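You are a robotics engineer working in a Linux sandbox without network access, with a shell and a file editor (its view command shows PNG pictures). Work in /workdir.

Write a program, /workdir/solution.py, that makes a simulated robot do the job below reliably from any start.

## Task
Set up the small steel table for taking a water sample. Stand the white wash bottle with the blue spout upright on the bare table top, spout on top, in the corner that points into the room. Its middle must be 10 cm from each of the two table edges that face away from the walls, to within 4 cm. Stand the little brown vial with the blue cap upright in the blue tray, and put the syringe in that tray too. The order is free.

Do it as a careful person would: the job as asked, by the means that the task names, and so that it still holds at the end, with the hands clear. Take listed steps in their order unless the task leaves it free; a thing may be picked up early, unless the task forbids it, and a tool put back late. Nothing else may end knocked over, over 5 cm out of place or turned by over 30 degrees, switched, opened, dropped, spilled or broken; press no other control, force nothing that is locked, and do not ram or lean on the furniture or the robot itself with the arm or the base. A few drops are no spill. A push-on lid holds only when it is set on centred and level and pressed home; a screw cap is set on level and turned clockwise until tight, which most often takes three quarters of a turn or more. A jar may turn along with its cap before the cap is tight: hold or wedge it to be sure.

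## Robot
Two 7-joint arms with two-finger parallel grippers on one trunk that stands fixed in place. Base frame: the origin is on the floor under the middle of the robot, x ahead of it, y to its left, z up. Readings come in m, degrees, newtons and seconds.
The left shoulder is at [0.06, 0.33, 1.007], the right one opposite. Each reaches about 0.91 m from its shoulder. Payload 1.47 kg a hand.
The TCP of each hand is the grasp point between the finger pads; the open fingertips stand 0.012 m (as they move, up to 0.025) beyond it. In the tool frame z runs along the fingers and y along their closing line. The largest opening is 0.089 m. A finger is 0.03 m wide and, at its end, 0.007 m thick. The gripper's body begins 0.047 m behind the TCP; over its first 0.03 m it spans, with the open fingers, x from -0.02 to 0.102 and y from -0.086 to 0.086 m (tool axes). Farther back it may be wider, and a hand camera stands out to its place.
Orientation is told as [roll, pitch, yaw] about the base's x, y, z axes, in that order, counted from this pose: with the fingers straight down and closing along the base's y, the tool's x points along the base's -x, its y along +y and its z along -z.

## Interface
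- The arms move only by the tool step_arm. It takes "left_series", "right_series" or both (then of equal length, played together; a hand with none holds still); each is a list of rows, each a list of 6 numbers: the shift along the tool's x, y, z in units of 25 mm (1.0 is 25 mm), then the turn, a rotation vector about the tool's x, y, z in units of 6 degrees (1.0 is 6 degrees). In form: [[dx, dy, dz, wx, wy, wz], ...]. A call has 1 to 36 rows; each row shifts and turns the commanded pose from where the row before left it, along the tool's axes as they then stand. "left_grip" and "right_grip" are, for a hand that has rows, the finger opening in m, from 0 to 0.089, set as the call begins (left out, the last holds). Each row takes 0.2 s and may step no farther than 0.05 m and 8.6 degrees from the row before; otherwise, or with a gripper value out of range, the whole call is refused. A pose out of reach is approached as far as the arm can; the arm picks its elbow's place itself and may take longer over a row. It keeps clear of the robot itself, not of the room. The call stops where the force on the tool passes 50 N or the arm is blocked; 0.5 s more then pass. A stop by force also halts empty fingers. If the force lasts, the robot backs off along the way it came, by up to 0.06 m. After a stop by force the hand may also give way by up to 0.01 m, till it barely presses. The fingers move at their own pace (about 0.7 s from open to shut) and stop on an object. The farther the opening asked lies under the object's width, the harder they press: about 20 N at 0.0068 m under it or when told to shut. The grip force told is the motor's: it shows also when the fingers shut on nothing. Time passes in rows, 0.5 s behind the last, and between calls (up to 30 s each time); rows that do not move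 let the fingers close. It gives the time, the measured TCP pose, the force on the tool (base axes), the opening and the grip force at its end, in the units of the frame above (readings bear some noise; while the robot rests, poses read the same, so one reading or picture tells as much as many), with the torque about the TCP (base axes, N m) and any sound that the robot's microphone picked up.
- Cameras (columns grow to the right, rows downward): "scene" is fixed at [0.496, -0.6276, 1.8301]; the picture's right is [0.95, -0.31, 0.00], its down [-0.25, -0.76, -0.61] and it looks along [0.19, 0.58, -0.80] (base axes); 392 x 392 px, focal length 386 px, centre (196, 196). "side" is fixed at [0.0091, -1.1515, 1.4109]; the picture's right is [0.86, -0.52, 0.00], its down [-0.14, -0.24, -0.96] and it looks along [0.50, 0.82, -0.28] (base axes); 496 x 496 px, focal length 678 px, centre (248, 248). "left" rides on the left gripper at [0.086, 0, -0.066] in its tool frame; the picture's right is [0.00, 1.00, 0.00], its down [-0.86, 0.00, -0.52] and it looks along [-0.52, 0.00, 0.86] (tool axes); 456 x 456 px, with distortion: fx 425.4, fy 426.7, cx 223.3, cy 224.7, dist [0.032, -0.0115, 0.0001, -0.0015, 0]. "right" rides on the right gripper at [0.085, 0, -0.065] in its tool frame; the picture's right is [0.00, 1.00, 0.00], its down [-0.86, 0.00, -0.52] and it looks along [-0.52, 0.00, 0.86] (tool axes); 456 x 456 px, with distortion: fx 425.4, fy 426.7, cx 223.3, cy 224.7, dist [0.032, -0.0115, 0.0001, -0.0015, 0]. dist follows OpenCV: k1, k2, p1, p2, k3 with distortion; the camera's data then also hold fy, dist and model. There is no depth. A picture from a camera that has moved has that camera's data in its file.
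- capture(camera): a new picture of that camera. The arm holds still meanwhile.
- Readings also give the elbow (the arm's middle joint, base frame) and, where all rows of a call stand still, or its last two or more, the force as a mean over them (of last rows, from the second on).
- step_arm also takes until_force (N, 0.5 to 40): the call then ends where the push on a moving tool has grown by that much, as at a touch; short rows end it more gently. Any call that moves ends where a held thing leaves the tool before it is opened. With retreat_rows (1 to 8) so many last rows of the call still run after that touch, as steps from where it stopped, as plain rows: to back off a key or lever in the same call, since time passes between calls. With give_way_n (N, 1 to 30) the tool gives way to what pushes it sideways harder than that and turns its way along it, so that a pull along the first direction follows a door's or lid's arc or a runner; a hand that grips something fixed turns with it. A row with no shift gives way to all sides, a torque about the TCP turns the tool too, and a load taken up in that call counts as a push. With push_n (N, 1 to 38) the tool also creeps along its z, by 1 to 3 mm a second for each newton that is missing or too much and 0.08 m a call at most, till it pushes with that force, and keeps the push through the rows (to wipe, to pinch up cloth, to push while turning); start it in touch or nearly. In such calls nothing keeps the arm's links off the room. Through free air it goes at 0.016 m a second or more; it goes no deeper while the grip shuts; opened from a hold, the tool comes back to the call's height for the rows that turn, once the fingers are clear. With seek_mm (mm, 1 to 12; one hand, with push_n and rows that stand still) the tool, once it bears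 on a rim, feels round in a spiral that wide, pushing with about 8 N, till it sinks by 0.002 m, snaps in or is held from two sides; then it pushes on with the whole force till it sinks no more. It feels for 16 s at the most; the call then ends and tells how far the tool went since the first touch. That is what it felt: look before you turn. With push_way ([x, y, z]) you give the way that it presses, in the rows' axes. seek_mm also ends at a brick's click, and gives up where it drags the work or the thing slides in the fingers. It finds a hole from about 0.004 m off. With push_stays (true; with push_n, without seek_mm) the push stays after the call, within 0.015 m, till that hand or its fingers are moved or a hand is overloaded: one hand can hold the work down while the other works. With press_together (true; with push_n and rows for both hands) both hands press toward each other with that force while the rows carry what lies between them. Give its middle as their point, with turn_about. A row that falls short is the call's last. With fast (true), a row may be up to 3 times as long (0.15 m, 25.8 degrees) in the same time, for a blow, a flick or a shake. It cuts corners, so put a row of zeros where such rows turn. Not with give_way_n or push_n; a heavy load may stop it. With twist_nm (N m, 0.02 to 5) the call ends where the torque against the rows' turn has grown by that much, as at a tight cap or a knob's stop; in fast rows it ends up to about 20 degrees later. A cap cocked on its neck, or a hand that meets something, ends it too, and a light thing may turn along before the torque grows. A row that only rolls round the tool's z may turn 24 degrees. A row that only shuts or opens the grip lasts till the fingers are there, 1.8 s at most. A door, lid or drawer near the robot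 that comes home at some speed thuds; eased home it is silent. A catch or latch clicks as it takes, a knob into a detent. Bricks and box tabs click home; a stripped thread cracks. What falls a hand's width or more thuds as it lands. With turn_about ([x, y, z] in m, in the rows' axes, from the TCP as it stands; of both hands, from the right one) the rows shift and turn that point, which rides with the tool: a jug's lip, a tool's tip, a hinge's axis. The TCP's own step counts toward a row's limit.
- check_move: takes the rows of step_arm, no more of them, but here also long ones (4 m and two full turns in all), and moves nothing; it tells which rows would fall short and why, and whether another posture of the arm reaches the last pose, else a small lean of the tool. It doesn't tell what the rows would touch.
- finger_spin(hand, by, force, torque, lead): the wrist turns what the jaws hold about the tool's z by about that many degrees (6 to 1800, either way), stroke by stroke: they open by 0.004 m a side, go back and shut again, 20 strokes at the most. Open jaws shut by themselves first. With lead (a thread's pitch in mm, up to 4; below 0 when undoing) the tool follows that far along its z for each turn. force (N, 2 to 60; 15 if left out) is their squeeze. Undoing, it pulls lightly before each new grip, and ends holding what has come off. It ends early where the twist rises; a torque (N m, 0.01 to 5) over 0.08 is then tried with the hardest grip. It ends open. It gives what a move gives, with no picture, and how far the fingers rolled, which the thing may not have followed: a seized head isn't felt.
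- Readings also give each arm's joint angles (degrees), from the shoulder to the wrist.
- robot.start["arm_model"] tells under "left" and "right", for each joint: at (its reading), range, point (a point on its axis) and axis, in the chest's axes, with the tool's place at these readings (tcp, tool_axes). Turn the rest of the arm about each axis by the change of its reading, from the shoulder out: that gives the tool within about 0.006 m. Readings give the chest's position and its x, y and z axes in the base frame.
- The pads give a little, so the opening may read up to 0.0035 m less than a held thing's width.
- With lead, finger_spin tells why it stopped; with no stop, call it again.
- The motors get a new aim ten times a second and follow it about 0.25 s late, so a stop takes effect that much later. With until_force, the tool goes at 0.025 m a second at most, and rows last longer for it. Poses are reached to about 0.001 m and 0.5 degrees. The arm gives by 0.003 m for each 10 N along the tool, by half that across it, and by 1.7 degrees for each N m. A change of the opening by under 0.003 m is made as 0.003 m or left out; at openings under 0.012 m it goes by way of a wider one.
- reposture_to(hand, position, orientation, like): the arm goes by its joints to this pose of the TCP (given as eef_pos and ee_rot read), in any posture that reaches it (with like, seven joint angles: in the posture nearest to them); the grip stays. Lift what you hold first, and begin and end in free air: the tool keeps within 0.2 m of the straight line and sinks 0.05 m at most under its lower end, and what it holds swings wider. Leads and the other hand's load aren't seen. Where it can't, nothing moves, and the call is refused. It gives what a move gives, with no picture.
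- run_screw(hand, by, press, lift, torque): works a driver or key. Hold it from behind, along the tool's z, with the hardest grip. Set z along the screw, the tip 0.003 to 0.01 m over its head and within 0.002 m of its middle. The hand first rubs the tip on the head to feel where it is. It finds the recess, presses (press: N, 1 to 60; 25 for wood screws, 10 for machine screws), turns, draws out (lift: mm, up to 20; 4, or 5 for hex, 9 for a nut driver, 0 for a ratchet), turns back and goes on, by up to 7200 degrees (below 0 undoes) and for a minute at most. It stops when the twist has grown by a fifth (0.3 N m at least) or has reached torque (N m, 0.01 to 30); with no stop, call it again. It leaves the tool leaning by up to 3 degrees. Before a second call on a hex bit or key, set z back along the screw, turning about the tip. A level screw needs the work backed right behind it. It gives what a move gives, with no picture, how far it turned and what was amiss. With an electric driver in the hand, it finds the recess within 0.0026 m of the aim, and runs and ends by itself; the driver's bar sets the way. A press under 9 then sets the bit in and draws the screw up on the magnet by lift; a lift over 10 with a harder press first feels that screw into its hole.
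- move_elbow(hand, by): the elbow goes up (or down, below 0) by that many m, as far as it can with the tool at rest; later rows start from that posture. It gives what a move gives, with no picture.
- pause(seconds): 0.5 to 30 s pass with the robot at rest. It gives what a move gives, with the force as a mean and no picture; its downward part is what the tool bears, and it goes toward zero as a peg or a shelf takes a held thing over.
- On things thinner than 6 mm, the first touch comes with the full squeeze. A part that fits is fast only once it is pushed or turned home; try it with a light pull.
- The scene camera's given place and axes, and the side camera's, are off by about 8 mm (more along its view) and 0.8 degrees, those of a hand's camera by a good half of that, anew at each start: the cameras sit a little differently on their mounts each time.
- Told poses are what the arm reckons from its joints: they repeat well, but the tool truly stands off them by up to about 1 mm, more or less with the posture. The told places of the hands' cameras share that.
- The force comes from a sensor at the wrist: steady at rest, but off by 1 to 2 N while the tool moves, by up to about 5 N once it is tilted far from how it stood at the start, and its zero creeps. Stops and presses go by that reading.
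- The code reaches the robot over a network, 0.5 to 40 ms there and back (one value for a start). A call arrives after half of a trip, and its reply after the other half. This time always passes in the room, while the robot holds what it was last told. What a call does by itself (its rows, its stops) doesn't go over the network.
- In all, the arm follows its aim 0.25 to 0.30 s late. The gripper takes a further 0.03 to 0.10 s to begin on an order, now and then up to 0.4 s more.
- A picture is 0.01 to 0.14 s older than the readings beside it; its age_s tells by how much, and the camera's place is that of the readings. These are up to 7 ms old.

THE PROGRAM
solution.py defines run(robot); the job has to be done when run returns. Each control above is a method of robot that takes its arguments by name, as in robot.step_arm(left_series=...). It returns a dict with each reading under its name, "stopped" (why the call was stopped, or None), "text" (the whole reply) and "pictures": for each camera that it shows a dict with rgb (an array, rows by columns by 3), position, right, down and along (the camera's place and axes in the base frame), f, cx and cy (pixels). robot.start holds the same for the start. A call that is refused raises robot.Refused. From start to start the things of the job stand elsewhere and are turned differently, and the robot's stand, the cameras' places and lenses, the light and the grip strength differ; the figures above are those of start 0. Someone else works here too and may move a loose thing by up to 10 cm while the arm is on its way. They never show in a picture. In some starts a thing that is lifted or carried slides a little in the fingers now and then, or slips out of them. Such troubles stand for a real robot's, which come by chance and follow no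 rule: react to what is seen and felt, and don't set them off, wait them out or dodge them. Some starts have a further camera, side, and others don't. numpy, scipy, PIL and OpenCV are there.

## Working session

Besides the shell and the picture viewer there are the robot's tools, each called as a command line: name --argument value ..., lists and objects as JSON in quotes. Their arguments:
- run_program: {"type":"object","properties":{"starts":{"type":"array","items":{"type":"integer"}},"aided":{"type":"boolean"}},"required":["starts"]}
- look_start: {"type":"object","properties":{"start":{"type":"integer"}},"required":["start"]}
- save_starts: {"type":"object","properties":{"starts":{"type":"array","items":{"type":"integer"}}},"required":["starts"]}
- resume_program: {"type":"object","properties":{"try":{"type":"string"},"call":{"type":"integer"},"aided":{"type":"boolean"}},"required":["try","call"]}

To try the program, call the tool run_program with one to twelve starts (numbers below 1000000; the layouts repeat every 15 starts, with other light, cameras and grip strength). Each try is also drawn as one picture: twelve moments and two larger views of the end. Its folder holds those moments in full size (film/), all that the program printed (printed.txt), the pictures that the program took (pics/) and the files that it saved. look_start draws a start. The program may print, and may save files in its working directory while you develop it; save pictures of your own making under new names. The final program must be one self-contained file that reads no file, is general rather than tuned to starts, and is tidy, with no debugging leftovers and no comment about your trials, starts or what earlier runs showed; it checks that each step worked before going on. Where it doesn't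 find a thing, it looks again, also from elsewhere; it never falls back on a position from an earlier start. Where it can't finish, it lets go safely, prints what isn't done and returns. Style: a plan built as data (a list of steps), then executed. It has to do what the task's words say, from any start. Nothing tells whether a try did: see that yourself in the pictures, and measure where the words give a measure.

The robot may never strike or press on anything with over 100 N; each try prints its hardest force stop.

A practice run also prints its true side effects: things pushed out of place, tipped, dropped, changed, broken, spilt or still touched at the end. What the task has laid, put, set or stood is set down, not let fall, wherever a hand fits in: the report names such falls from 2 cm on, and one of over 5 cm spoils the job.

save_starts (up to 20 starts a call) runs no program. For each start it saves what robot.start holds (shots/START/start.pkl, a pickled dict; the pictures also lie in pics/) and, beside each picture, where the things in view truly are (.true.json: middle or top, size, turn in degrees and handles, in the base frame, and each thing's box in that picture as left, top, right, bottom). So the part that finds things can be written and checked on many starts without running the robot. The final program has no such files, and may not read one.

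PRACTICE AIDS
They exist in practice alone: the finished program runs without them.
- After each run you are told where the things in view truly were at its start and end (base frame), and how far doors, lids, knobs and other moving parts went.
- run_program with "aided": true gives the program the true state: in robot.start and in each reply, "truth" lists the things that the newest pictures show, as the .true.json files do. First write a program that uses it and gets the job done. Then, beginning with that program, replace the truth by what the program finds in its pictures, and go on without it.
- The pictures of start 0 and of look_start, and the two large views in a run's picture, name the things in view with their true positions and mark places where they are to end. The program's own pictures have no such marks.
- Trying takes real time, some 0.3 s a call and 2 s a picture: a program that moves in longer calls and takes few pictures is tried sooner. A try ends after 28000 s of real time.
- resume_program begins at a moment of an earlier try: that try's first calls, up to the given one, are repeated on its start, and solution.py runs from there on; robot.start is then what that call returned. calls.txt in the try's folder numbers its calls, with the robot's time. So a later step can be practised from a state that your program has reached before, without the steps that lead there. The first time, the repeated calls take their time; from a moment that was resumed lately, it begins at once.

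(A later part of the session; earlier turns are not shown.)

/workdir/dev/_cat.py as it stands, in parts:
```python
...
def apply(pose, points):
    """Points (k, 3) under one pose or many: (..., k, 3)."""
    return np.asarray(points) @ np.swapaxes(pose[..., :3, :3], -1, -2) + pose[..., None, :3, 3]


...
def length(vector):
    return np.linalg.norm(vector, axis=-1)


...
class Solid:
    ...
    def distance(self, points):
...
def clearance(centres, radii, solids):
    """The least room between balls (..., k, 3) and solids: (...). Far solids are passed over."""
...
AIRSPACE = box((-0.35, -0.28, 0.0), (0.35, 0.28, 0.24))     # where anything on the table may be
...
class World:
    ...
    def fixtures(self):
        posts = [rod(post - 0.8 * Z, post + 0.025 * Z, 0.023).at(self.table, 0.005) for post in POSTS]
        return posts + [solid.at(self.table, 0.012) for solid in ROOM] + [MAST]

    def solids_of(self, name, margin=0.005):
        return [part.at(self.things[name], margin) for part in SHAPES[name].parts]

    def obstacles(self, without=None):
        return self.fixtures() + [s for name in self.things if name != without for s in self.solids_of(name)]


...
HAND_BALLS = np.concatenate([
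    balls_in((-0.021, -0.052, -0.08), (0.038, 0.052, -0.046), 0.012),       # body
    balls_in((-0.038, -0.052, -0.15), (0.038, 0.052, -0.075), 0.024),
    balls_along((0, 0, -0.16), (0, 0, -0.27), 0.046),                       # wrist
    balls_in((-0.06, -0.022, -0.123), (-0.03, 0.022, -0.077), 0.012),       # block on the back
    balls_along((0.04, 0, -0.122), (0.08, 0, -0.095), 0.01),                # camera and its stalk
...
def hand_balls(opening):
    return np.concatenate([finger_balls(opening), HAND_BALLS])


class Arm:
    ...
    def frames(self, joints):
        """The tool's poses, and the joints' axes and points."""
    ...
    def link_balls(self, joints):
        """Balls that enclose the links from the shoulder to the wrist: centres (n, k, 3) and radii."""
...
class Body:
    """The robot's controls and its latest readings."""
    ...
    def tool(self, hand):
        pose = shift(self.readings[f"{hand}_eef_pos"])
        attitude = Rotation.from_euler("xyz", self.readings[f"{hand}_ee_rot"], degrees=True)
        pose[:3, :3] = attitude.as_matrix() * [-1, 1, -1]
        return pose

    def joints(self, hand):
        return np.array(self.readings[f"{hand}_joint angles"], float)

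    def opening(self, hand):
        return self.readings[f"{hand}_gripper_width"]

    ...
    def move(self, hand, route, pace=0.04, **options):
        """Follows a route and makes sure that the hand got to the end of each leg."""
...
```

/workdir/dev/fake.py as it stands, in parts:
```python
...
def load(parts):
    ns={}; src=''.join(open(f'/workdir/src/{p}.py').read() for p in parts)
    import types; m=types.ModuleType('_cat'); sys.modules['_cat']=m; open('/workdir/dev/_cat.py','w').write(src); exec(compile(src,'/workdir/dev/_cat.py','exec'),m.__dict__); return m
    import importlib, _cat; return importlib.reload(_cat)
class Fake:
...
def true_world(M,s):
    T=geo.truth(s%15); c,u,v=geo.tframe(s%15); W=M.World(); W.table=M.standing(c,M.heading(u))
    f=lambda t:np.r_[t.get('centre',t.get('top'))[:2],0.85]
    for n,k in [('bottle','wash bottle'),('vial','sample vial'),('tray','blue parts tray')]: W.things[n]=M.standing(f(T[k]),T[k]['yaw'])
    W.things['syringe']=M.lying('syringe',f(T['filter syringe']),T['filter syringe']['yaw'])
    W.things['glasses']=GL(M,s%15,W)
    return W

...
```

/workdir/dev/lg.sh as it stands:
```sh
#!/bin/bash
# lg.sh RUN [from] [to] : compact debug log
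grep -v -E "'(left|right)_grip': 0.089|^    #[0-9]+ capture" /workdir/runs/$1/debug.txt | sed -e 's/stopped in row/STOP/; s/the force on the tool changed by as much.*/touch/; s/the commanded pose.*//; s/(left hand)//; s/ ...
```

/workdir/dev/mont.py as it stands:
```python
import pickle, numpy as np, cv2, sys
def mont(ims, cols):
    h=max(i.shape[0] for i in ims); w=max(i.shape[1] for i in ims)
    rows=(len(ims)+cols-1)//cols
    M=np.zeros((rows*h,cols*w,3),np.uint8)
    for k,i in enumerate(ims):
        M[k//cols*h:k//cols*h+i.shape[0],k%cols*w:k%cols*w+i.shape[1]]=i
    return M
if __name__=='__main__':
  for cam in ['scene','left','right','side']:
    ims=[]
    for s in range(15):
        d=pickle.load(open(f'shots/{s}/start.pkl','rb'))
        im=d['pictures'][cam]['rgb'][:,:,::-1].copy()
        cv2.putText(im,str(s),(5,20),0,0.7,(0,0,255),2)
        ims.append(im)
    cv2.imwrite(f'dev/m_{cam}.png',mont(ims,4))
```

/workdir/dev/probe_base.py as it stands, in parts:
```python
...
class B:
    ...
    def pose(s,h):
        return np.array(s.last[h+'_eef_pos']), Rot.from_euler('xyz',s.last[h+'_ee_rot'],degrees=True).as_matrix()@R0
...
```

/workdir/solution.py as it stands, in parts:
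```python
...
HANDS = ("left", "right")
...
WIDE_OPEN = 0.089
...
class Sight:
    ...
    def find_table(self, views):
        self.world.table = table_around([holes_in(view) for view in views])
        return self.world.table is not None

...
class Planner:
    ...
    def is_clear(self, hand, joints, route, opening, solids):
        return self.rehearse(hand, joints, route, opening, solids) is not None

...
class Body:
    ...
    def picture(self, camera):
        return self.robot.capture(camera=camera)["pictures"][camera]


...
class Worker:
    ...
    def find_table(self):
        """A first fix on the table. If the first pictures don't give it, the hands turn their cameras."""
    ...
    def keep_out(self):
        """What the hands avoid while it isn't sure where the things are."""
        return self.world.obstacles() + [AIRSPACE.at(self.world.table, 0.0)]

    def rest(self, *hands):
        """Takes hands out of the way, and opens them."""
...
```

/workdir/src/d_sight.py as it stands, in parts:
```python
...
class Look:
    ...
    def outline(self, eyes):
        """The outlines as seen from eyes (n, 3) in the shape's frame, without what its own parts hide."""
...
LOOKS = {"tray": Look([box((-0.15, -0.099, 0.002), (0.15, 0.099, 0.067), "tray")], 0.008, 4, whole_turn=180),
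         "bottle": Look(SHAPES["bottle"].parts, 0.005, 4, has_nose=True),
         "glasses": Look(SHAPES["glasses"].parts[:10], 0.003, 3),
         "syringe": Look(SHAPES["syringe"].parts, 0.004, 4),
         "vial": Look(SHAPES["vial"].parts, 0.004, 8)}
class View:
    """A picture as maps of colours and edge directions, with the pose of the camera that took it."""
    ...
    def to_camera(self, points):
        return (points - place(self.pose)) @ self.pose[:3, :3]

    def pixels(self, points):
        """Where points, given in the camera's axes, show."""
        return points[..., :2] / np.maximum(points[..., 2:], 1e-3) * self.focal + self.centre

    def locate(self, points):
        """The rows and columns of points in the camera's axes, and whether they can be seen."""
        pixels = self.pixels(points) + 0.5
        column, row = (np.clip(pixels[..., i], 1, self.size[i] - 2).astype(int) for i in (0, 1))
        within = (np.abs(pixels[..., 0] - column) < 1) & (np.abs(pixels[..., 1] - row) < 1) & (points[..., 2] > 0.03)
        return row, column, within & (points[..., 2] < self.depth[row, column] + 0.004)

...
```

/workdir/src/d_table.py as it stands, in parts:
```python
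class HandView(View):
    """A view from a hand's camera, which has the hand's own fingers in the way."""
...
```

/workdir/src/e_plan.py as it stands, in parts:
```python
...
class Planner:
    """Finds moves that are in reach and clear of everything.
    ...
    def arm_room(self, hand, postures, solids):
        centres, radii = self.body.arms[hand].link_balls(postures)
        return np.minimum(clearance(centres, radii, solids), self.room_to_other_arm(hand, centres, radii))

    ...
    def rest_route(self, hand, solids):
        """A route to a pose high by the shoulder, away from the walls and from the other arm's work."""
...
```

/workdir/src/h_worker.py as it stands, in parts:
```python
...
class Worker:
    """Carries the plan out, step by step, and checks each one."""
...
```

```bash
cd /workdir && dev/lg.sh 011_start117 | grep -v -E "find (glasses|syringe) .v|^table|truth glasses" | head -150 | cut -c1-150
```

```text
SURVEY
truth vial [0.529, 0.165, 0.88] 1.0 0
truth tray [0.827, 0.115, 0.854] 45.0 None
truth syringe [0.749, 0.369, 0.861] 139.0 0
truth bottle [0.882, -0.21, 0.965] -177.0 0
find tray 6v 0.81 [0.83  0.115 0.85 ] up 44
find bottle 6v 0.82 [ 0.888 -0.21   0.965] up -178
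find vial 6v 0.66 [0.531 0.165 0.88 ] up 0
TRANSFER bottle right cost 0.8 tilt 80 op 0.076 el 0.0 to [0.483 0.056 0.965]
#27 t72.3 right {'right_grip': 0.076} z 1.3067 w 0.0759 g 0.1 F [0.2, -0.2, 0.2]  
find bottle 1v 0.84 [ 0.887 -0.21   0.965] up 178
find bottle 1v 0.80 [ 0.884 -0.211  0.965] up -175
#35 t84.0 right {'until_force': 6.0} z 1.0181 w 0.0759 g 0.1 F [-2.0, -2.3, 1.2]  
find bottle 1v 0.85 [ 0.887 -0.211  0.965] up -176
#37 t86.7 right {'right_grip': 0.0} z 1.018 w 0.0455 g 28.1 F [-2.5, -3.3, 2.1]  
truth bottle [0.48, 0.056, 0.991] -148.0 0
#42 t107.8 right {'until_force': 3.0} z 1.0179 w 0.0455 g 28.1 F [-1.7, -2.0, -1.1] STOP 22 : touch
touch -0.1 mm
#43 t108.9 right {'right_grip': 0.076} z 1.0179 w 0.0759 g 0.1 F [-1.9, -2.3, 1.0]  
!! move_thing the vial isn't where it was
SURVEY
truth bottle [0.885, -0.208, 0.965] -176.0 0
find tray 6v 0.81 [0.829 0.114 0.85 ] up 44
find bottle 6v 0.83 [ 0.892 -0.209  0.965] up 175
find vial 6v 0.67 [0.53  0.166 0.88 ] up 0
TRANSFER bottle right cost 1.6 tilt 80 op 0.076 el 0.0 to [0.482 0.056 0.965]
#69 t150.5 right {'right_grip': 0.076} z 1.3064 w 0.0759 g 0.0 F [-0.3, -0.6, 0.6]  
find bottle 1v 0.83 [ 0.89  -0.208  0.965] up 173
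find bottle 1v 0.81 [ 0.887 -0.208  0.965] up -178
#77 t163.0 right {'until_force': 6.0} z 1.0172 w 0.0759 g 0.0 F [-2.0, -2.0, 1.3]  
find bottle 1v 0.86 [ 0.889 -0.208  0.965] up -177
#79 t164.8 right {'right_grip': 0.0} z 1.0172 w 0.0452 g 27.8 F [-2.2, -2.6, 1.0]  
truth bottle [0.481, 0.055, 0.989] -142.0 0
#83 t177.3 right {} z 1.0437 w 0.0 g 22.5 F [-1.8, -2.0, 0.6] STOP 17 : the held thing left the tool; 
#84 t178.7 right {'right_grip': 0.076} z 1.0439 w 0.0756 g 0.0 F [-1.6, -1.9, 0.8]  
!! move_thing the vial isn't where it was
SURVEY
truth tray [0.859, 0.135, 0.854] 50.0 None
truth bottle [0.75, -0.1, 0.885] -102.0 91
find tray 6v 0.73 [0.863 0.133 0.85 ] up 51
find bottle 6v 0.11 [ 0.889 -0.208  0.965] up -177
find vial 6v 0.67 [0.531 0.164 0.88 ] up 0
find bottle 12v 0.12 [ 0.889 -0.208  0.965] up -177
TRANSFER syringe left cost 1.1 tilt 8 op 0.046 el -40.0 to [0.589 0.006 0.861]
#142 t284.3 left {'left_grip': 0.046} z 1.307 w 0.0465 g 0.1 F [0.0, 0.1, -1.0]  
#152 t297.8 left {'until_force': 6.0} z 0.8777 w 0.0465 g 0.1 F [-0.1, 0.0, -0.8]  
#154 t299.1 left {'left_grip': 0.0} z 0.878 w 0.0155 g 27.8 F [0.1, 0.0, -1.0]  
truth syringe [0.589, 0.007, 0.957] -150.0 0
#158 t311.6 left {'until_force': 6.0} z 0.9041 w 0.0155 g 27.7 F [0.1, 0.3, -1.0]  
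#159 t316.8 left {'until_force': 3.0} z 0.8781 w 0.0155 g 27.8 F [0.3, 0.5, -0.6] STOP 23 : touch
touch -0.6 mm
#160 t317.7 left {'left_grip': 0.046} z 0.8781 w 0.0465 g 0.2 F [0.1, 0.4, -1.0]  
truth syringe [0.591, 0.007, 0.861] -150.0 0
TRANSFER syringe left cost 2.4 tilt 30 op 0.046 el 0.0 to [0.851 0.091 0.865]
#167 t330.8 left {'left_grip': 0.046} z 1.3071 w 0.0459 g 0.1 F [-0.5, 0.3, -0.8]  
#176 t342.3 left {'until_force': 6.0} z 0.88 w 0.0459 g 0.0 F [-0.2, 0.0, -1.0]  
#178 t343.6 left {'left_grip': 0.0} z 0.8805 w 0.0158 g 27.6 F [-0.4, 0.3, 1.1]  
truth syringe [0.848, 0.091, 0.958] 180.0 10
#182 t355.5 left {'until_force': 6.0} z 0.9105 w 0.0155 g 27.6 F [-0.6, 0.2, -1.4]  
#183 t360.5 left {'until_force': 3.0} z 0.8866 w 0.0155 g 28.2 F [0.1, 0.1, -0.3] STOP 22 : touch
touch 2.7 mm
#184 t361.6 left {'left_grip': 0.046} z 0.8864 w 0.0465 g 0.0 F [-0.4, 0.1, -1.1]  
truth syringe [0.848, 0.092, 0.865] -178.0 0
TRANSFER vial left cost 1.9 tilt 40 op 0.057 el 0.0 to [0.849 0.144 0.884]
#191 t378.4 left {'left_grip': 0.056999999999999995} z 1.3078 w 0.0568 g 0.0 F [-0.3, 0.3, -1.3]  
find vial 1v 0.79 [0.527 0.168 0.88 ] up 0
find vial 1v 0.82 [0.528 0.168 0.88 ] up 0
find vial 1v 0.84 [0.529 0.166 0.88 ] up 0
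#200 t390.9 left {'until_force': 6.0} z 0.9009 w 0.0568 g 0.1 F [0.9, 0.0, -1.5]  
find vial 1v 0.71 [0.528 0.167 0.88 ] up 0
#202 t392.2 left {'left_grip': 0.0} z 0.9008 w 0.0264 g 27.7 F [0.9, 0.0, -1.5]  
#205 t401.8 left {} z 0.9956 w 0.0264 g 28.0 F [-0.7, 0.0, -1.5] STOP 4 : the arm was blocked (forearm on something outside); the comm 
#206 t409.5 left {'until_force': 3.0} z 0.948 w 0.0264 g 27.9 F [-0.6, 0.4, -1.1]  
#207 t414.8 left {'until_force': 3.0} z 0.912 w 0.0264 g 27.8 F [-0.7, 0.4, 0.4] STOP 23 : touch
#208 t416.1 left {'until_force': 3.0} z 0.9123 w 0.0264 g 28.2 F [-0.8, 0.5, -0.2] STOP 4 : touch
touch 11.5 mm
#209 t417.3 left {'left_grip': 0.056999999999999995} z 0.9122 w 0.0571 g 0.2 F [-0.8, 0.4, -1.0]  
#210 t418.5 left {} z 0.92 w 0.0571 g 0.0 F [-0.8, -0.1, -1.0] STOP 4 : the arm was blocked; 
!! move_thing the left hand didn't get there: STOP 4 : the arm was blocked; 
SURVEY
#211 t419.6 left {} z 0.9307 w 0.0571 g 0.7 F [-0.8, 0.3, -0.9] STOP 3 : the arm was blocked (hand on something outside); the command 
!! rest the left hand didn't get there: STOP 3 : the arm was blocked (hand on something outside); 
!! survey the left hand didn't get there: STOP 3 : the arm was blocked (hand on something outside); 
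SURVEY
#212 t420.7 left {} z 0.9385 w 0.0571 g 0.1 F [-0.7, 0.1, -1.0] STOP 3 : the arm was blocked; 
!! rest the left hand didn't get there: STOP 3 : the arm was blocked; 
!! survey the left hand didn't get there: STOP 3 : the arm was blocked; 
SURVEY
truth vial [0.867, 0.174, 0.884] -110.0 0
find tray 6v 0.73 [0.861 0.132 0.85 ] up 51
find bottle 6v 0.03
find vial 6v 0.51 [0.867 0.174 0.884] up 0
find vial 8v 0.56 [0.867 0.173 0.884] up 0
find bottle 14v 0.03
TRANSFER vial left cost 1.1 tilt 30 op 0.057 el 0.0 to [0.86  0.159 0.884]
#272 t528.1 left {'left_grip': 0.056999999999999995} z 1.3073 w 0.0568 g 0.0 F [-0.1, 0.7, -1.2]  
find vial 1v 0.57 [0.865 0.173 0.884] up 0
find vial 1v 0.58 [0.866 0.172 0.884] up 0
find vial 1v 0.58 [0.867 0.173 0.884] up 0
#281 t543.1 left {'until_force': 6.0} z 0.9041 w 0.0568 g 0.0 F [-0.5, 0.8, -1.0]  
find vial 1v 0.52 [0.868 0.173 0.884] up 0
#283 t544.8 left {'left_grip': 0.0} z 0.904 w 0.0264 g 27.9 F [-0.5, 0.8, -0.9]  
truth vial [0.86, 0.16, 0.906] -110.0 0
#287 t551.2 left {'until_force': 3.0} z 0.9038 w 0.0264 g 28.2 F [-0.5, 0.6, -0.3] STOP 19 : touch
touch -1.3 mm
#288 t552.4 left {'left_grip': 0.056999999999999995} z 0.9038 w 0.0571 g 0.0 F [-0.6, 0.5, -0.8]  
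truth vial [0.861, 0.159, 0.884] -110.0 0
find vial 1v 0.58 [0.86  0.158 0.884] up 0
SURVEY
find tray 6v 0.74 [0.862 0.133 0.85 ] up 51
find bottle 6v 0.27
find vial 6v 0.57 [0.862 0.161 0.884] up 0
find bottle 12v 0.03
```

```bash
cd /workdir && cat > dev/rp.py <<'E'
"""replay helpers: state of a dev run at a call"""
from fake import *
import cv2
M=load(['a_head','b_models','c_arm','d_sight','d_table','e_plan','f_body','g_work','h_worker'])
np.set_printoptions(precision=3,suppress=True,linewidth=200)
class Run:
    def __init__(s,name):
        s.L=pickle.load(open(f'/workdir/runs/{name}/log.pkl','rb')); s.S=pickle.load(open(f'/workdir/runs/{name}/snaps.pkl','rb')); s.start=s.L[0][2]
    def at(s,n):
        """worker with the world as before call n and the readings after it"""
        w=M.Worker(s); r=s.L[n][2]; w.body.readings=r.get('state',r); S=s.S[n]
        w.world.table=S['table']; w.world.things.update(S['things']); w.sight.mounts=dict(S['mounts']); w.planner.attempts=list(S['attempts']); return w
    def view(s,n,w=None):
        w=w or s.at(n); r=s.L[n][2]; h=s.L[n][1]['camera']; b=M.Body(s); b.readings=r['state']
        V=M.HandView(r['pictures'][h],h,b.tool(h),b.opening(h)); V.pose=V.told@w.sight.mounts[h]; return V
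    def caps(s,lo=0,hi=9999): return [n for n,(k,_,_) in enumerate(s.L) if k=='capture' and lo<=n<=hi]
def draw(im,V,n,pose,col=(0,0,255),z=1):
    o=M.LOOKS[n].outline(M.apply(np.linalg.inv(pose),[V.pose[:3,3]])); P=V.to_camera(M.apply(pose,o.points))
    for uv,s in zip(V.pixels(P),V.locate(P)[2]): cv2.circle(im,tuple(((np.clip(uv,-99,999)+0.5)*z).astype(int).tolist()),1,col if s else (0,255,255),-1)
def shown(V,size=456): return cv2.resize(np.clip(V.rgb[:,:,::-1]*140,0,255).astype(np.uint8),(size,size))
E
cat > dev/dbg.py <<'E'
from rp import *
R=Run('011_start117')
for n in range(202,213):
    k,kw,r=R.L[n]
    if k=='capture': continue
    w=R.at(n); q=w.body.joints('left'); c,rad=w.body.arms['left'].link_balls(q[None]); F=w.world.fixtures()
    d=np.array([s.distance(c[0])-rad for s in F]); i,j=np.unravel_index(d.argmin(),d.shape)
    hb=M.hand_balls(w.body.opening('left')); hc=M.apply(w.body.tool('left'),hb[:,:3]); dh=np.array([(s.distance(hc)-hb[:,3]).min() for s in F+w.world.solids_of('tray')])
    print(n,r['time'],r['left_eef_pos'],q,'room',d.min().round(3),i,j,M.apply(np.linalg.inv(w.world.table),c[0,j:j+1]),'hand',dh.min().round(3),dh.argmin(),(r['stopped'] or '')[:70])
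print(R.L[205][2]['text'][:900])
E
cd dev; python3 dbg.py; ls ../runs/011_start117/film
```

```text
202 392.2 [0.5306, 0.1617, 0.9008] [ 32.9  32.4  -0.7  86.5 -25.9  92.3 143.1] room 0.156 7 16 [[-0.558 -0.193  0.377]] hand 0.096 10 
203 394.5 [0.5296, 0.1621, 0.9996] [ 33.9  28.5  -1.5  76.6 -25.7 104.8 137.5] room 0.162 7 16 [[-0.572 -0.198  0.39 ]] hand 0.153 10 
204 400.5 [0.8679, 0.1705, 1.0106] [ -3.8  51.7  27.4  55.2 -26.   36.7   5.9] room 0.023 7 8 [[-0.502 -0.048  0.36 ]] hand 0.09 13 
205 401.8 [0.8639, 0.1694, 0.9956] [ -3.7  51.4  26.7  57.3 -25.9  36.    8.1] room 0.024 7 8 [[-0.501 -0.049  0.359]] hand 0.077 13 stopped in row 4 (left hand): the arm was blocked (forearm on somethin
206 409.5 [0.8646, 0.1667, 0.948] [ -3.5  53.5  24.8  61.4 -27.1  29.7   9.7] room 0.023 7 8 [[-0.492 -0.042  0.34 ]] hand 0.049 13 
207 414.8 [0.8659, 0.1758, 0.912] [ -3.8  55.4  23.2  63.6 -27.8  25.3  10.5] room 0.019 7 8 [[-0.488 -0.035  0.325]] hand 0.013 13 stopped in row 23 (left hand): the force on the tool changed by as muc
208 416.1 [0.865, 0.1756, 0.9123] [ -3.8  55.3  23.3  63.4 -27.6  26.1  10.3] room 0.019 7 8 [[-0.488 -0.035  0.326]] hand 0.014 13 stopped in row 4 (left hand): the force on the tool changed by as much
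209 417.3 [0.865, 0.1756, 0.9122] [ -3.8  55.3  23.3  63.4 -27.6  26.1  10.3] room 0.019 7 8 [[-0.488 -0.035  0.326]] hand 0.014 13 
210 418.5 [0.8572, 0.1667, 0.92] [ -3.8  53.5  23.9  65.2 -27.1  26.7  10.2] room 0.022 7 8 [[-0.49  -0.04   0.335]] hand 0.022 13 stopped in row 4 (left hand): the arm was blocked; the commanded pose 
211 419.6 [0.8519, 0.1618, 0.9307] [ -3.9  52.   24.5  65.9 -26.5  28.1   9.9] room 0.024 7 8 [[-0.492 -0.043  0.343]] hand 0.029 13 stopped in row 3 (left hand): the arm was blocked (hand on something o
212 420.7 [0.8486, 0.1611, 0.9385] [ -4.1  50.7  24.7  66.9 -26.2  28.4  10. ] room 0.025 7 8 [[-0.495 -0.046  0.349]] hand 0.031 13 stopped in row 3 (left hand): the arm was blocked; the commanded pose 
time: 401.8
left_eef_pos: [0.8639, 0.1694, 0.9956]
left_ee_rot: [0.7, 39.6, 166.3]
left_wrist_force: [-0.7, 0.0, -1.5]
left_ft_torque: [-0.03, -0.17, -0.01]
left_gripper_width: 0.0264
left_finger_force: 28.0
left_joint angles: [-3.7, 51.4, 26.7, 57.3, -25.9, 36.0, 8.1]
left_elbow: [0.3191, 0.3229, 1.1531]
right_eef_pos: [0.2991, -0.3305, 1.307]
right_ee_rot: [-0.1, 10.1, -179.9]
right_wrist_force: [-0.7, -0.5, 0.5]
right_ft_torque: [0.07, -0.1, 0.01]
right_gripper_width: 0.0888
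right_finger_force: 0.0
right_joint angles: [1.6, -33.5, -0.7, 89.3, -0.5, 114.1, 0.7]
right_elbow: [-0.0582, -0.334, 1.28]
left joints allow a turn about the tool's z of: [190.0, -190.0]
the left forearm leant on something, up to 51 N
chest position: [-0.0005, -0.0005, 1.0072]
chest axes: [[1.0, 0.0, 0.0006], [0.0, 1.0, 0.0006], [-0.0006, -0.0006, 1.0]]
hardest press of base, trunk or arm so far: 47 N
stops so fa
00_0s.png
01_22s.png
02_78s.png
03_109s.png
04_135s.png
05_173s.png
06_205s.png
07_270s.png
08_336s.png
09_423s.png
10_528s.png
11_662s.png
```

View /workdir/runs/011_start117/film.png

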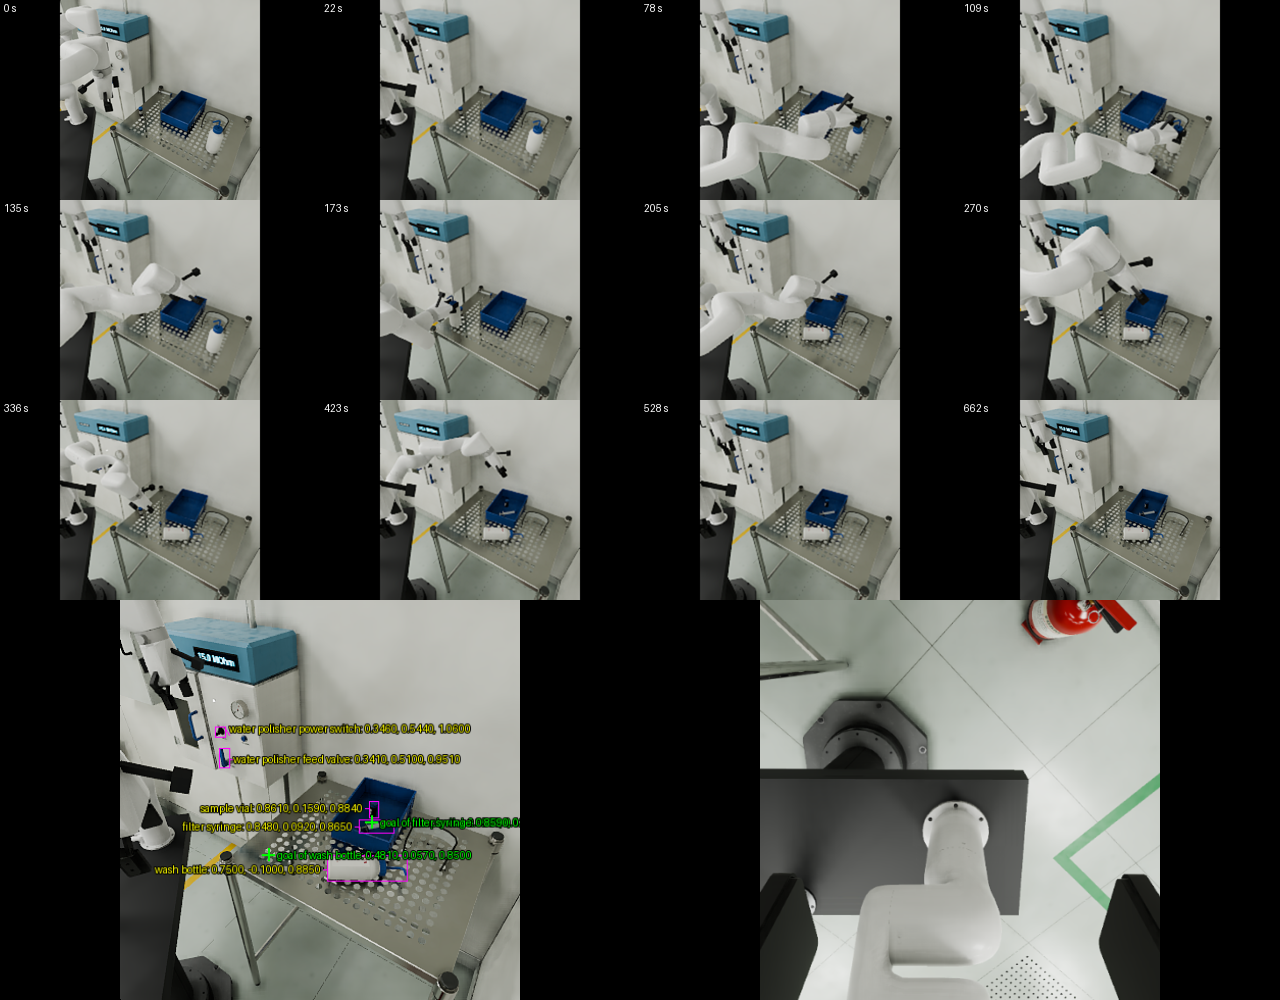

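```bash
cd /workdir && cat > dev/dbg.py <<'E'
from rp import *
import glob,re
for f in sorted(glob.glob('/workdir/runs/01[01]_*')):
    L=pickle.load(open(f+'/log.pkl','rb'))
    for n,(k,kw,r) in enumerate(L):
        for l in (r.get('text') or '').split('\n'):
            if 'leant' in l or 'touch' in l.lower() and 'stopped' not in l: print(f[-12:],n,l)
R=Run('011_start117'); w=R.at(205); inv=np.linalg.inv(w.world.table)
q=w.body.joints('left'); arm=w.body.arms['left']; c,rad=arm.link_balls(q[None])
print(np.c_[M.apply(inv,c[0]),rad])
print(M.apply(inv,arm.frames(q[None])[2][0]))
print(R.start['pictures'].keys())
E
cd dev; python3 dbg.py; ls ../runs/011_start117/ ../runs/011_start117/pics | head -30
```

```text
011_start117 204 the left forearm leant on something, up to 39 N
011_start117 205 the left forearm leant on something, up to 51 N
011_start117 206 the left forearm leant on something, up to 29 N
011_start117 207 the left forearm leant on something, up to 30 N
011_start117 208 the left forearm leant on something, up to 9 N
011_start117 210 the left forearm leant on something, up to 43 N
011_start117 211 the left forearm leant on something, up to 30 N
011_start117 212 the left forearm leant on something, up to 16 N
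011_start117 213 the left forearm leant on something, up to 10 N
[[-0.743 -0.284  0.157  0.07 ]
 [-0.706 -0.241  0.203  0.07 ]
 [-0.668 -0.198  0.249  0.07 ]
 [-0.63  -0.155  0.294  0.07 ]
 [-0.592 -0.112  0.34   0.07 ]
 [-0.383  0.008  0.325  0.056]
 [-0.422 -0.011  0.336  0.056]
 [-0.461 -0.03   0.348  0.056]
 [-0.501 -0.049  0.359  0.056]
 [-0.54  -0.067  0.37   0.056]
 [-0.706 -0.317  0.157  0.065]
 [-0.531 -0.146  0.321  0.06 ]
 [-0.234  0.032  0.284  0.052]
 [-0.278  0.012  0.297  0.052]
 [-0.322 -0.009  0.309  0.052]
 [-0.781 -0.251  0.157  0.065]
 [-0.579 -0.066  0.286  0.06 ]
 [-0.269  0.109  0.291  0.052]
 [-0.313  0.088  0.303  0.052]
 [-0.356  0.067  0.316  0.052]]
[[-0.743 -0.284  0.157]
 [-0.743 -0.284  0.157]
 [-0.592 -0.112  0.34 ]
 [-0.555 -0.106  0.303]
 [-0.252  0.071  0.287]
 [-0.252  0.071  0.287]
 [-0.143  0.122  0.261]]
dict_keys(['scene', 'right', 'left', 'side'])
../runs/011_start117/:
calls.txt
debug.txt
film
film.png
log.pkl
pics
printed.txt
snaps.pkl
solution.py

../runs/011_start117/pics:
000_left.json
000_left.png
000_right.json
000_right.png
000_scene.json
000_scene.png
000_side.json
000_side.png
010_left.json
010_left.png
014_left.json
014_left.png
016_left.json
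016_left.png
023_right.json
023_right.png
026_right.json
026_right.png
```

View /workdir/runs/011_start117/film/09_423s.png

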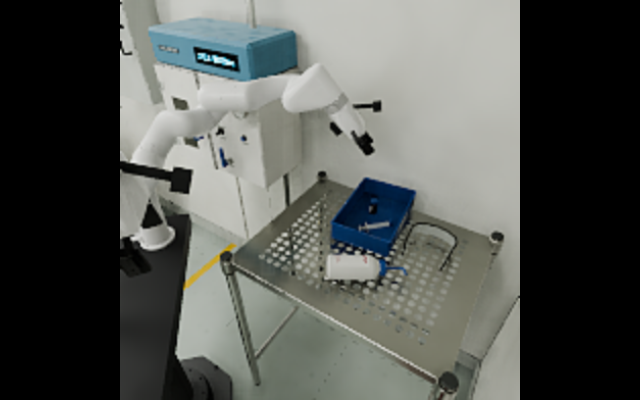

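```bash
cd /workdir && cat > dev/dbg.py <<'E'
from rp import *
from mont import mont
import glob
ims=[]
for run,sel in (('011_start117',('03','07','09')),('011_start106',('07','09','10'))):
  R=Run(run); P=R.start['pictures']['scene']; V=M.View(P)
  for f in sorted(glob.glob(f'/workdir/runs/{run}/film/*.png')):
    if f.split('/')[-1][:2] not in sel: continue
    t=float(f.split('_')[-1][:-5]); n=min((n for n,(k,_,r) in enumerate(R.L) if n and k!='capture'),key=lambda n:abs(R.L[n][2]['time']-t))
    im=cv2.imread(f)[:,120:520]; z=3; im=cv2.resize(im,(392*z,392*z),interpolation=cv2.INTER_CUBIC); w=R.at(n)
    im=np.clip((im.astype(float)-120)*2,0,255).astype(np.uint8)
    for h in M.HANDS:
        c,rad=w.body.arms[h].link_balls(w.body.joints(h)[None]); C=V.to_camera(c[0])
        for uv,r,d in zip(V.pixels(C),rad,C[:,2]):
            if d>0.1: cv2.circle(im,tuple(((uv+.5)*z).astype(int).tolist()),int(z*r*V.focal[0]/d),(0,0,255),1)
    ims.append(cv2.resize(im[100:1000,:900],(600,600),interpolation=cv2.INTER_AREA))
cv2.imwrite('/workdir/dev/v.png',np.vstack([np.hstack(ims[:3]),np.hstack(ims[3:])]))
E
cd dev; python3 dbg.py
```

```text
(no output)
```

View /workdir/dev/v.png

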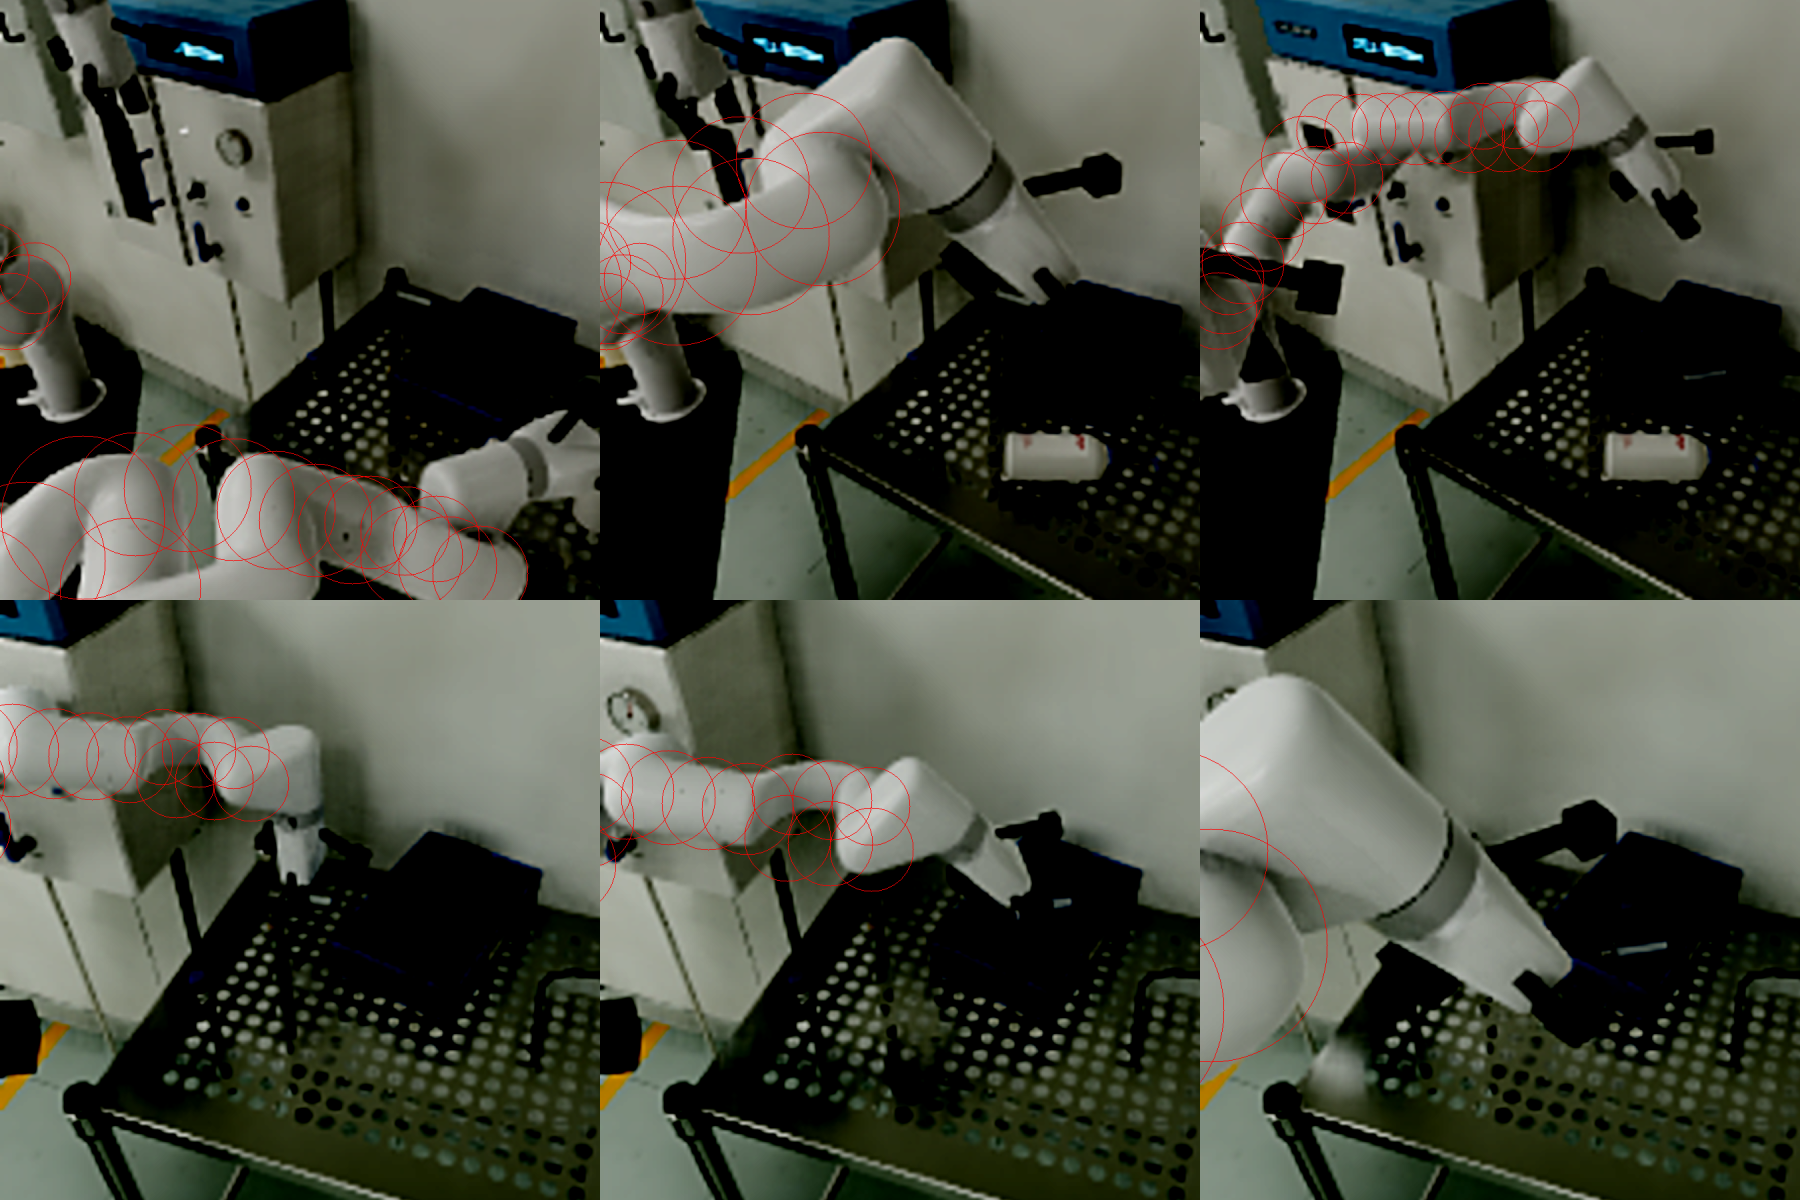

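```bash
cd /workdir && cat > dev/dbg.py <<'E'
from rp import *
F=Fake(M,0); B=M.Body(F); W=true_world(M,0); P=M.Planner(B,W)
for h in M.HANDS: B.move(h,P.rest_route(h,W.obstacles()))
arm=B.arms['right']; rng=np.random.default_rng(0)
q=rng.uniform([-60,0,-110,30,-1,-10,-1],[80,70,110,150,1,100,1],(60000,7))
T,ax,pt=arm.frames(q); S=W.obstacles()+[M.AIRSPACE.at(W.table,0.02)]
ok=(P.arm_room('right',q,S)>0.03)&(M.clearance(M.apply(T,M.HAND_BALLS[::6,:3]),0.08,S)>0.02)
out=[]
for cam in ('scene','side'):
    V=M.View(F.start['pictures'][cam]); uv=V.pixels(V.to_camera(pt[:,[2,3,5]])); m=45
    vis=((uv>m)&(uv<V.size[0]-m)).all((1,2))
    d=(pt[:,3]+pt[:,5])/2-V.pose[:3,3]; d/=M.length(d)[:,None]
    for nm,want in (('lateral',np.cross(ax[:,3],ax[:,4])),('plane',ax[:,3])):
        sc=np.where(ok&vis,np.abs((want*d).sum(1)),0); i=sc.argmax(); print(cam,nm,sc[i].round(3),q[i].round(),T[i,:3,3]); out.append(q[i].round().tolist())
open('/workdir/dev/postures.txt','w').write(repr(out))
E
cd dev; python3 dbg.py; python3 - <<'E'
import pickle
s=pickle.load(open('/workdir/shots/0/start.pkl','rb'))
for k,v in s['arm_model']['right'].items(): print(k,v)
print(s['arm_model']['left']['axis'])
E
```

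```text
scene lateral 0.78 [ 1. 62. 82. 41. -0. 45. -0.] [0.699 0.133 1.277]
scene plane 0.917 [  6.  64. -76.  33.  -0.  -2.   0.] [ 0.891 -0.469  1.336]
side lateral 0.995 [-58.  57.  98.  32.  -0.  27.   0.] [ 0.699 -0.705  1.489]
side plane 1.0 [-17.  39. -19.  47.  -1.  74.   1.] [ 0.674 -0.693  1.116]
at [62.32, -28.59, -22.83, 105.82, -10.9, 100.7, -139.97]
range [[-175.0, 175.0], [-116.0, 118.0], [-175.0, 175.0], [-3.0, 181.0], [-175.0, 175.0], [-95.0, 178.0], [-175.0, 175.0]]
point [[0.06, -0.33, 0.0], [0.06, -0.33, 0.0], [-0.0051, -0.4542, 0.2573], [0.0326, -0.426, 0.2804], [0.2891, -0.2299, 0.4186], [0.2891, -0.2299, 0.4186], [0.3473, -0.1811, 0.3215]]
axis [[0.0, 0.0, 1.0], [-0.8856, 0.4645, 0.0], [-0.2223, -0.4238, 0.8781], [-0.658, 0.7298, 0.1857], [0.7528, 0.6317, 0.185], [-0.6427, 0.7661, -0.0001], [-0.0004, -0.0006, -1.0]]
slides [False, False, False, False, False, False, False]
tcp [0.3472, -0.1812, 0.1717]
tool_axes [[-1.0, 0.0006, 0.0004], [0.0006, 1.0, -0.0006], [-0.0004, -0.0006, -1.0]]
[[0.0, 0.0, -1.0], [0.6707, 0.7417, 0.0], [0.1513, -0.1368, -0.979], [0.712, 0.7021, 0.0119], [-0.6651, 0.6798, -0.3092], [0.7148, 0.6993, 0.0], [0.0003, -0.0004, 1.0]]
```

```bash
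cd /workdir && cat > dev/probe_arm.py <<'E'

import pickle
def run(robot):
    w=Worker(robot); w.find_table(); w.rest(*HANDS); B=w.body; home=B.joints('right'); out=[]
    for q in ([6,64,-76,33,0,-2,0],[-58,57,98,32,0,27,0],[-17,39,-19,47,0,74,0],[-50,50,80,60,0,20,0],[-30,45,60,80,0,10,0]):
        way=np.linspace(B.joints('right'),q,30)
        if not w.planner.is_clear('right',home,[way],WIDE_OPEN,w.keep_out()): print('skip',q); continue
        try:
            B.move('right',[way])
            out.append((B.readings,{c:B.picture(c) for c in ('scene','side')}))
            B.move('right',[way[::-1]])
        except Setback as e: print(e); break
    pickle.dump((robot.start,out),open('out.pkl','wb'))
E
cat src/*.py dev/probe_arm.py > solution.py
```

```text
(no output)
```

run_program --starts '[0]' --aided true

```text
start 0: the program ran to its end; ended at 12 s after 8 calls; force stops 0; side effects: none; picture: runs/012_start0/film.png
truly, at the start (base frame, m): sample vial middle [0.616, -0.151, 0.88], turned 45.0 degrees; blue parts tray top [0.816, -0.033, 0.854], turned 48.0 degrees; filter syringe middle [0.575, 0.06, 0.861], turned 74.0 degrees; wash bottle middle [0.645, -0.225, 0.965], turned -37.0 degrees; service table top [0.785, -0.064, 0.85], turned 135.0 degrees; water polisher flush button middle [0.433, 0.391, 1.06], slid to -0.0 (shut 0.0, open 0.003); water polisher power switch middle [0.346, 0.473, 1.06], turned to 90.0 degrees (shut 0.0, open 90.0)
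truly, at the end (base frame, m): sample vial middle [0.616, -0.151, 0.88], turned 45.0 degrees; blue parts tray top [0.816, -0.033, 0.854], turned 48.0 degrees; filter syringe middle [0.575, 0.06, 0.861], turned 74.0 degrees; wash bottle middle [0.645, -0.225, 0.965], turned -37.0 degrees; service table top [0.785, -0.064, 0.85], turned 135.0 degrees; water polisher flush button middle [0.433, 0.391, 1.06], slid to -0.0 (shut 0.0, open 0.003); water polisher power switch middle [0.346, 0.473, 1.06], turned to 90.0 degrees (shut 0.0, open 90.0); water polisher feed valve middle [0.341, 0.44, 0.951], turned to 90.0 degrees (shut 0.0, open 90.0)
truly, parts that move: water polisher flush button slides from 0 (shut) to 3 (open) mm: -0 at the start, -0 to -0 on the way, -0 at the end; water polisher power switch turns from 0 (shut) to 90 (open) degrees: 90 at the start, 90 to 90 on the way, 90 at the end; water polisher feed valve turns from 0 (shut) to 90 (open) degrees: 90 at the start, 90 to 90 on the way, 90 at the end
a move was refused: it found no way there; nothing moved
```

```bash
cd /workdir && cat > dev/probe_arm.py <<'E'

import pickle
def run(robot):
    w=Worker(robot); w.find_table(); w.rest(*HANDS); B=w.body; home=B.joints('right'); out=[]
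    for q in ([-17,39,-19,47,0,74,0],[-58,57,98,32,0,35,0],[-50,50,80,60,0,40,0],[-30,45,60,80,0,40,0],[6,60,-76,40,0,40,0],[20,30,0,70,0,60,0]):
        way=np.linspace(home,q,30)
        if not w.planner.is_clear('right',home,[way],WIDE_OPEN,w.keep_out()): print('skip',q); continue
        try:
            B.move('right',[way])
            out.append((B.readings,{c:B.picture(c) for c in ('scene','side')}))
        except Setback as e: print(q,e)
        try: B.move('right',[np.linspace(B.joints('right'),home,30)])
        except Setback as e: print('back',e); break
    pickle.dump((robot.start,out),open('out.pkl','wb'))
E
cat src/*.py dev/probe_arm.py > solution.py
```

```text
(no output)
```

run_program --starts '[0]' --aided true

```text
start 0: the program ran to its end; ended at 37 s after 25 calls; force stops 0; side effects: none; picture: runs/013_start0/film.png
truly, at the start (base frame, m): sample vial middle [0.616, -0.151, 0.88], turned 45.0 degrees; blue parts tray top [0.816, -0.033, 0.854], turned 48.0 degrees; filter syringe middle [0.575, 0.06, 0.861], turned 74.0 degrees; wash bottle middle [0.645, -0.225, 0.965], turned -37.0 degrees; service table top [0.785, -0.064, 0.85], turned 135.0 degrees; water polisher flush button middle [0.433, 0.391, 1.06], slid to -0.0 (shut 0.0, open 0.003); water polisher power switch middle [0.346, 0.473, 1.06], turned to 90.0 degrees (shut 0.0, open 90.0)
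truly, at the end (base frame, m): sample vial middle [0.616, -0.151, 0.88], turned 45.0 degrees; blue parts tray top [0.816, -0.033, 0.854], turned 48.0 degrees; filter syringe middle [0.575, 0.06, 0.861], turned 74.0 degrees; wash bottle middle [0.645, -0.225, 0.965], turned -37.0 degrees; service table top [0.785, -0.064, 0.85], turned 135.0 degrees; water polisher flush button middle [0.433, 0.391, 1.06], slid to -0.0 (shut 0.0, open 0.003); water polisher power switch middle [0.346, 0.473, 1.06], turned to 90.0 degrees (shut 0.0, open 90.0); water polisher feed valve middle [0.341, 0.44, 0.951], turned to 90.0 degrees (shut 0.0, open 90.0)
truly, parts that move: water polisher flush button slides from 0 (shut) to 3 (open) mm: -0 at the start, -0 to -0 on the way, -0 at the end; water polisher power switch turns from 0 (shut) to 90 (open) degrees: 90 at the start, 90 to 90 on the way, 90 at the end; water polisher feed valve turns from 0 (shut) to 90 (open) degrees: 90 at the start, 90 to 90 on the way, 90 at the end
[-58, 57, 98, 32, 0, 35, 0] a move was refused: it found no way there; nothing moved
[-50, 50, 80, 60, 0, 40, 0] a move was refused: it found no way there; nothing moved
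skip [-30, 45, 60, 80, 0, 40, 0]
[6, 60, -76, 40, 0, 40, 0] a move was refused: it found no way there; nothing moved
skip [20, 30, 0, 70, 0, 60, 0]
```

```bash
cd /workdir && cat runs/013_start0/calls.txt | tr '\n' ';'; cat > dev/dbg.py <<'E'
from rp import *
st,out=pickle.load(open('/workdir/runs/013_start0/out.pkl','rb'))
class R: start=st
B=M.Body(R); ims=[]
for r,pics in out:
    B.readings=r; print(B.joints('right'))
    for c,p in pics.items():
        V=M.View(p); z=900/V.size[0]; im=cv2.resize(p['rgb'][:,:,::-1],(900,900),interpolation=cv2.INTER_CUBIC); im=np.clip((im.astype(float)-100)*1.7,0,255).astype(np.uint8)
        cc,rad=B.arms['right'].link_balls(B.joints('right')[None]); C=V.to_camera(cc[0])
        for uv,rr,d in zip(V.pixels(C),rad,C[:,2]): cv2.circle(im,tuple(((uv+.5)*z).astype(int).tolist()),int(z*rr*V.focal[0]/d),(0,0,255),1)
        ims.append(im)
cv2.imwrite('/workdir/dev/v.png',np.hstack(ims))
E
cd dev; python3 dbg.py
```

```text
1 2.9 s reposture_to;2 4.9 s reposture_to;3 5.7 s step_arm;4 7.9 s reposture_to;5 10.0 s reposture_to;6 10.7 s step_arm;7 12.9 s reposture_to;8 14.4 s reposture_to;9 14.4 s capture;10 14.5 s capture;11 16.7 s reposture_to;12 18.9 s reposture_to;13 21.1 s reposture_to;14 23.2 s reposture_to;15 24.6 s reposture_to;16 26.9 s reposture_to;17 29.2 s reposture_to;18 31.5 s reposture_to;19 33.0 s reposture_to;20 34.5 s reposture_to;21 35.8 s reposture_to;22 37.4 s reposture_to;[-17.5  38.5 -17.7  47.1  -1.1  74.2   0.5]
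```

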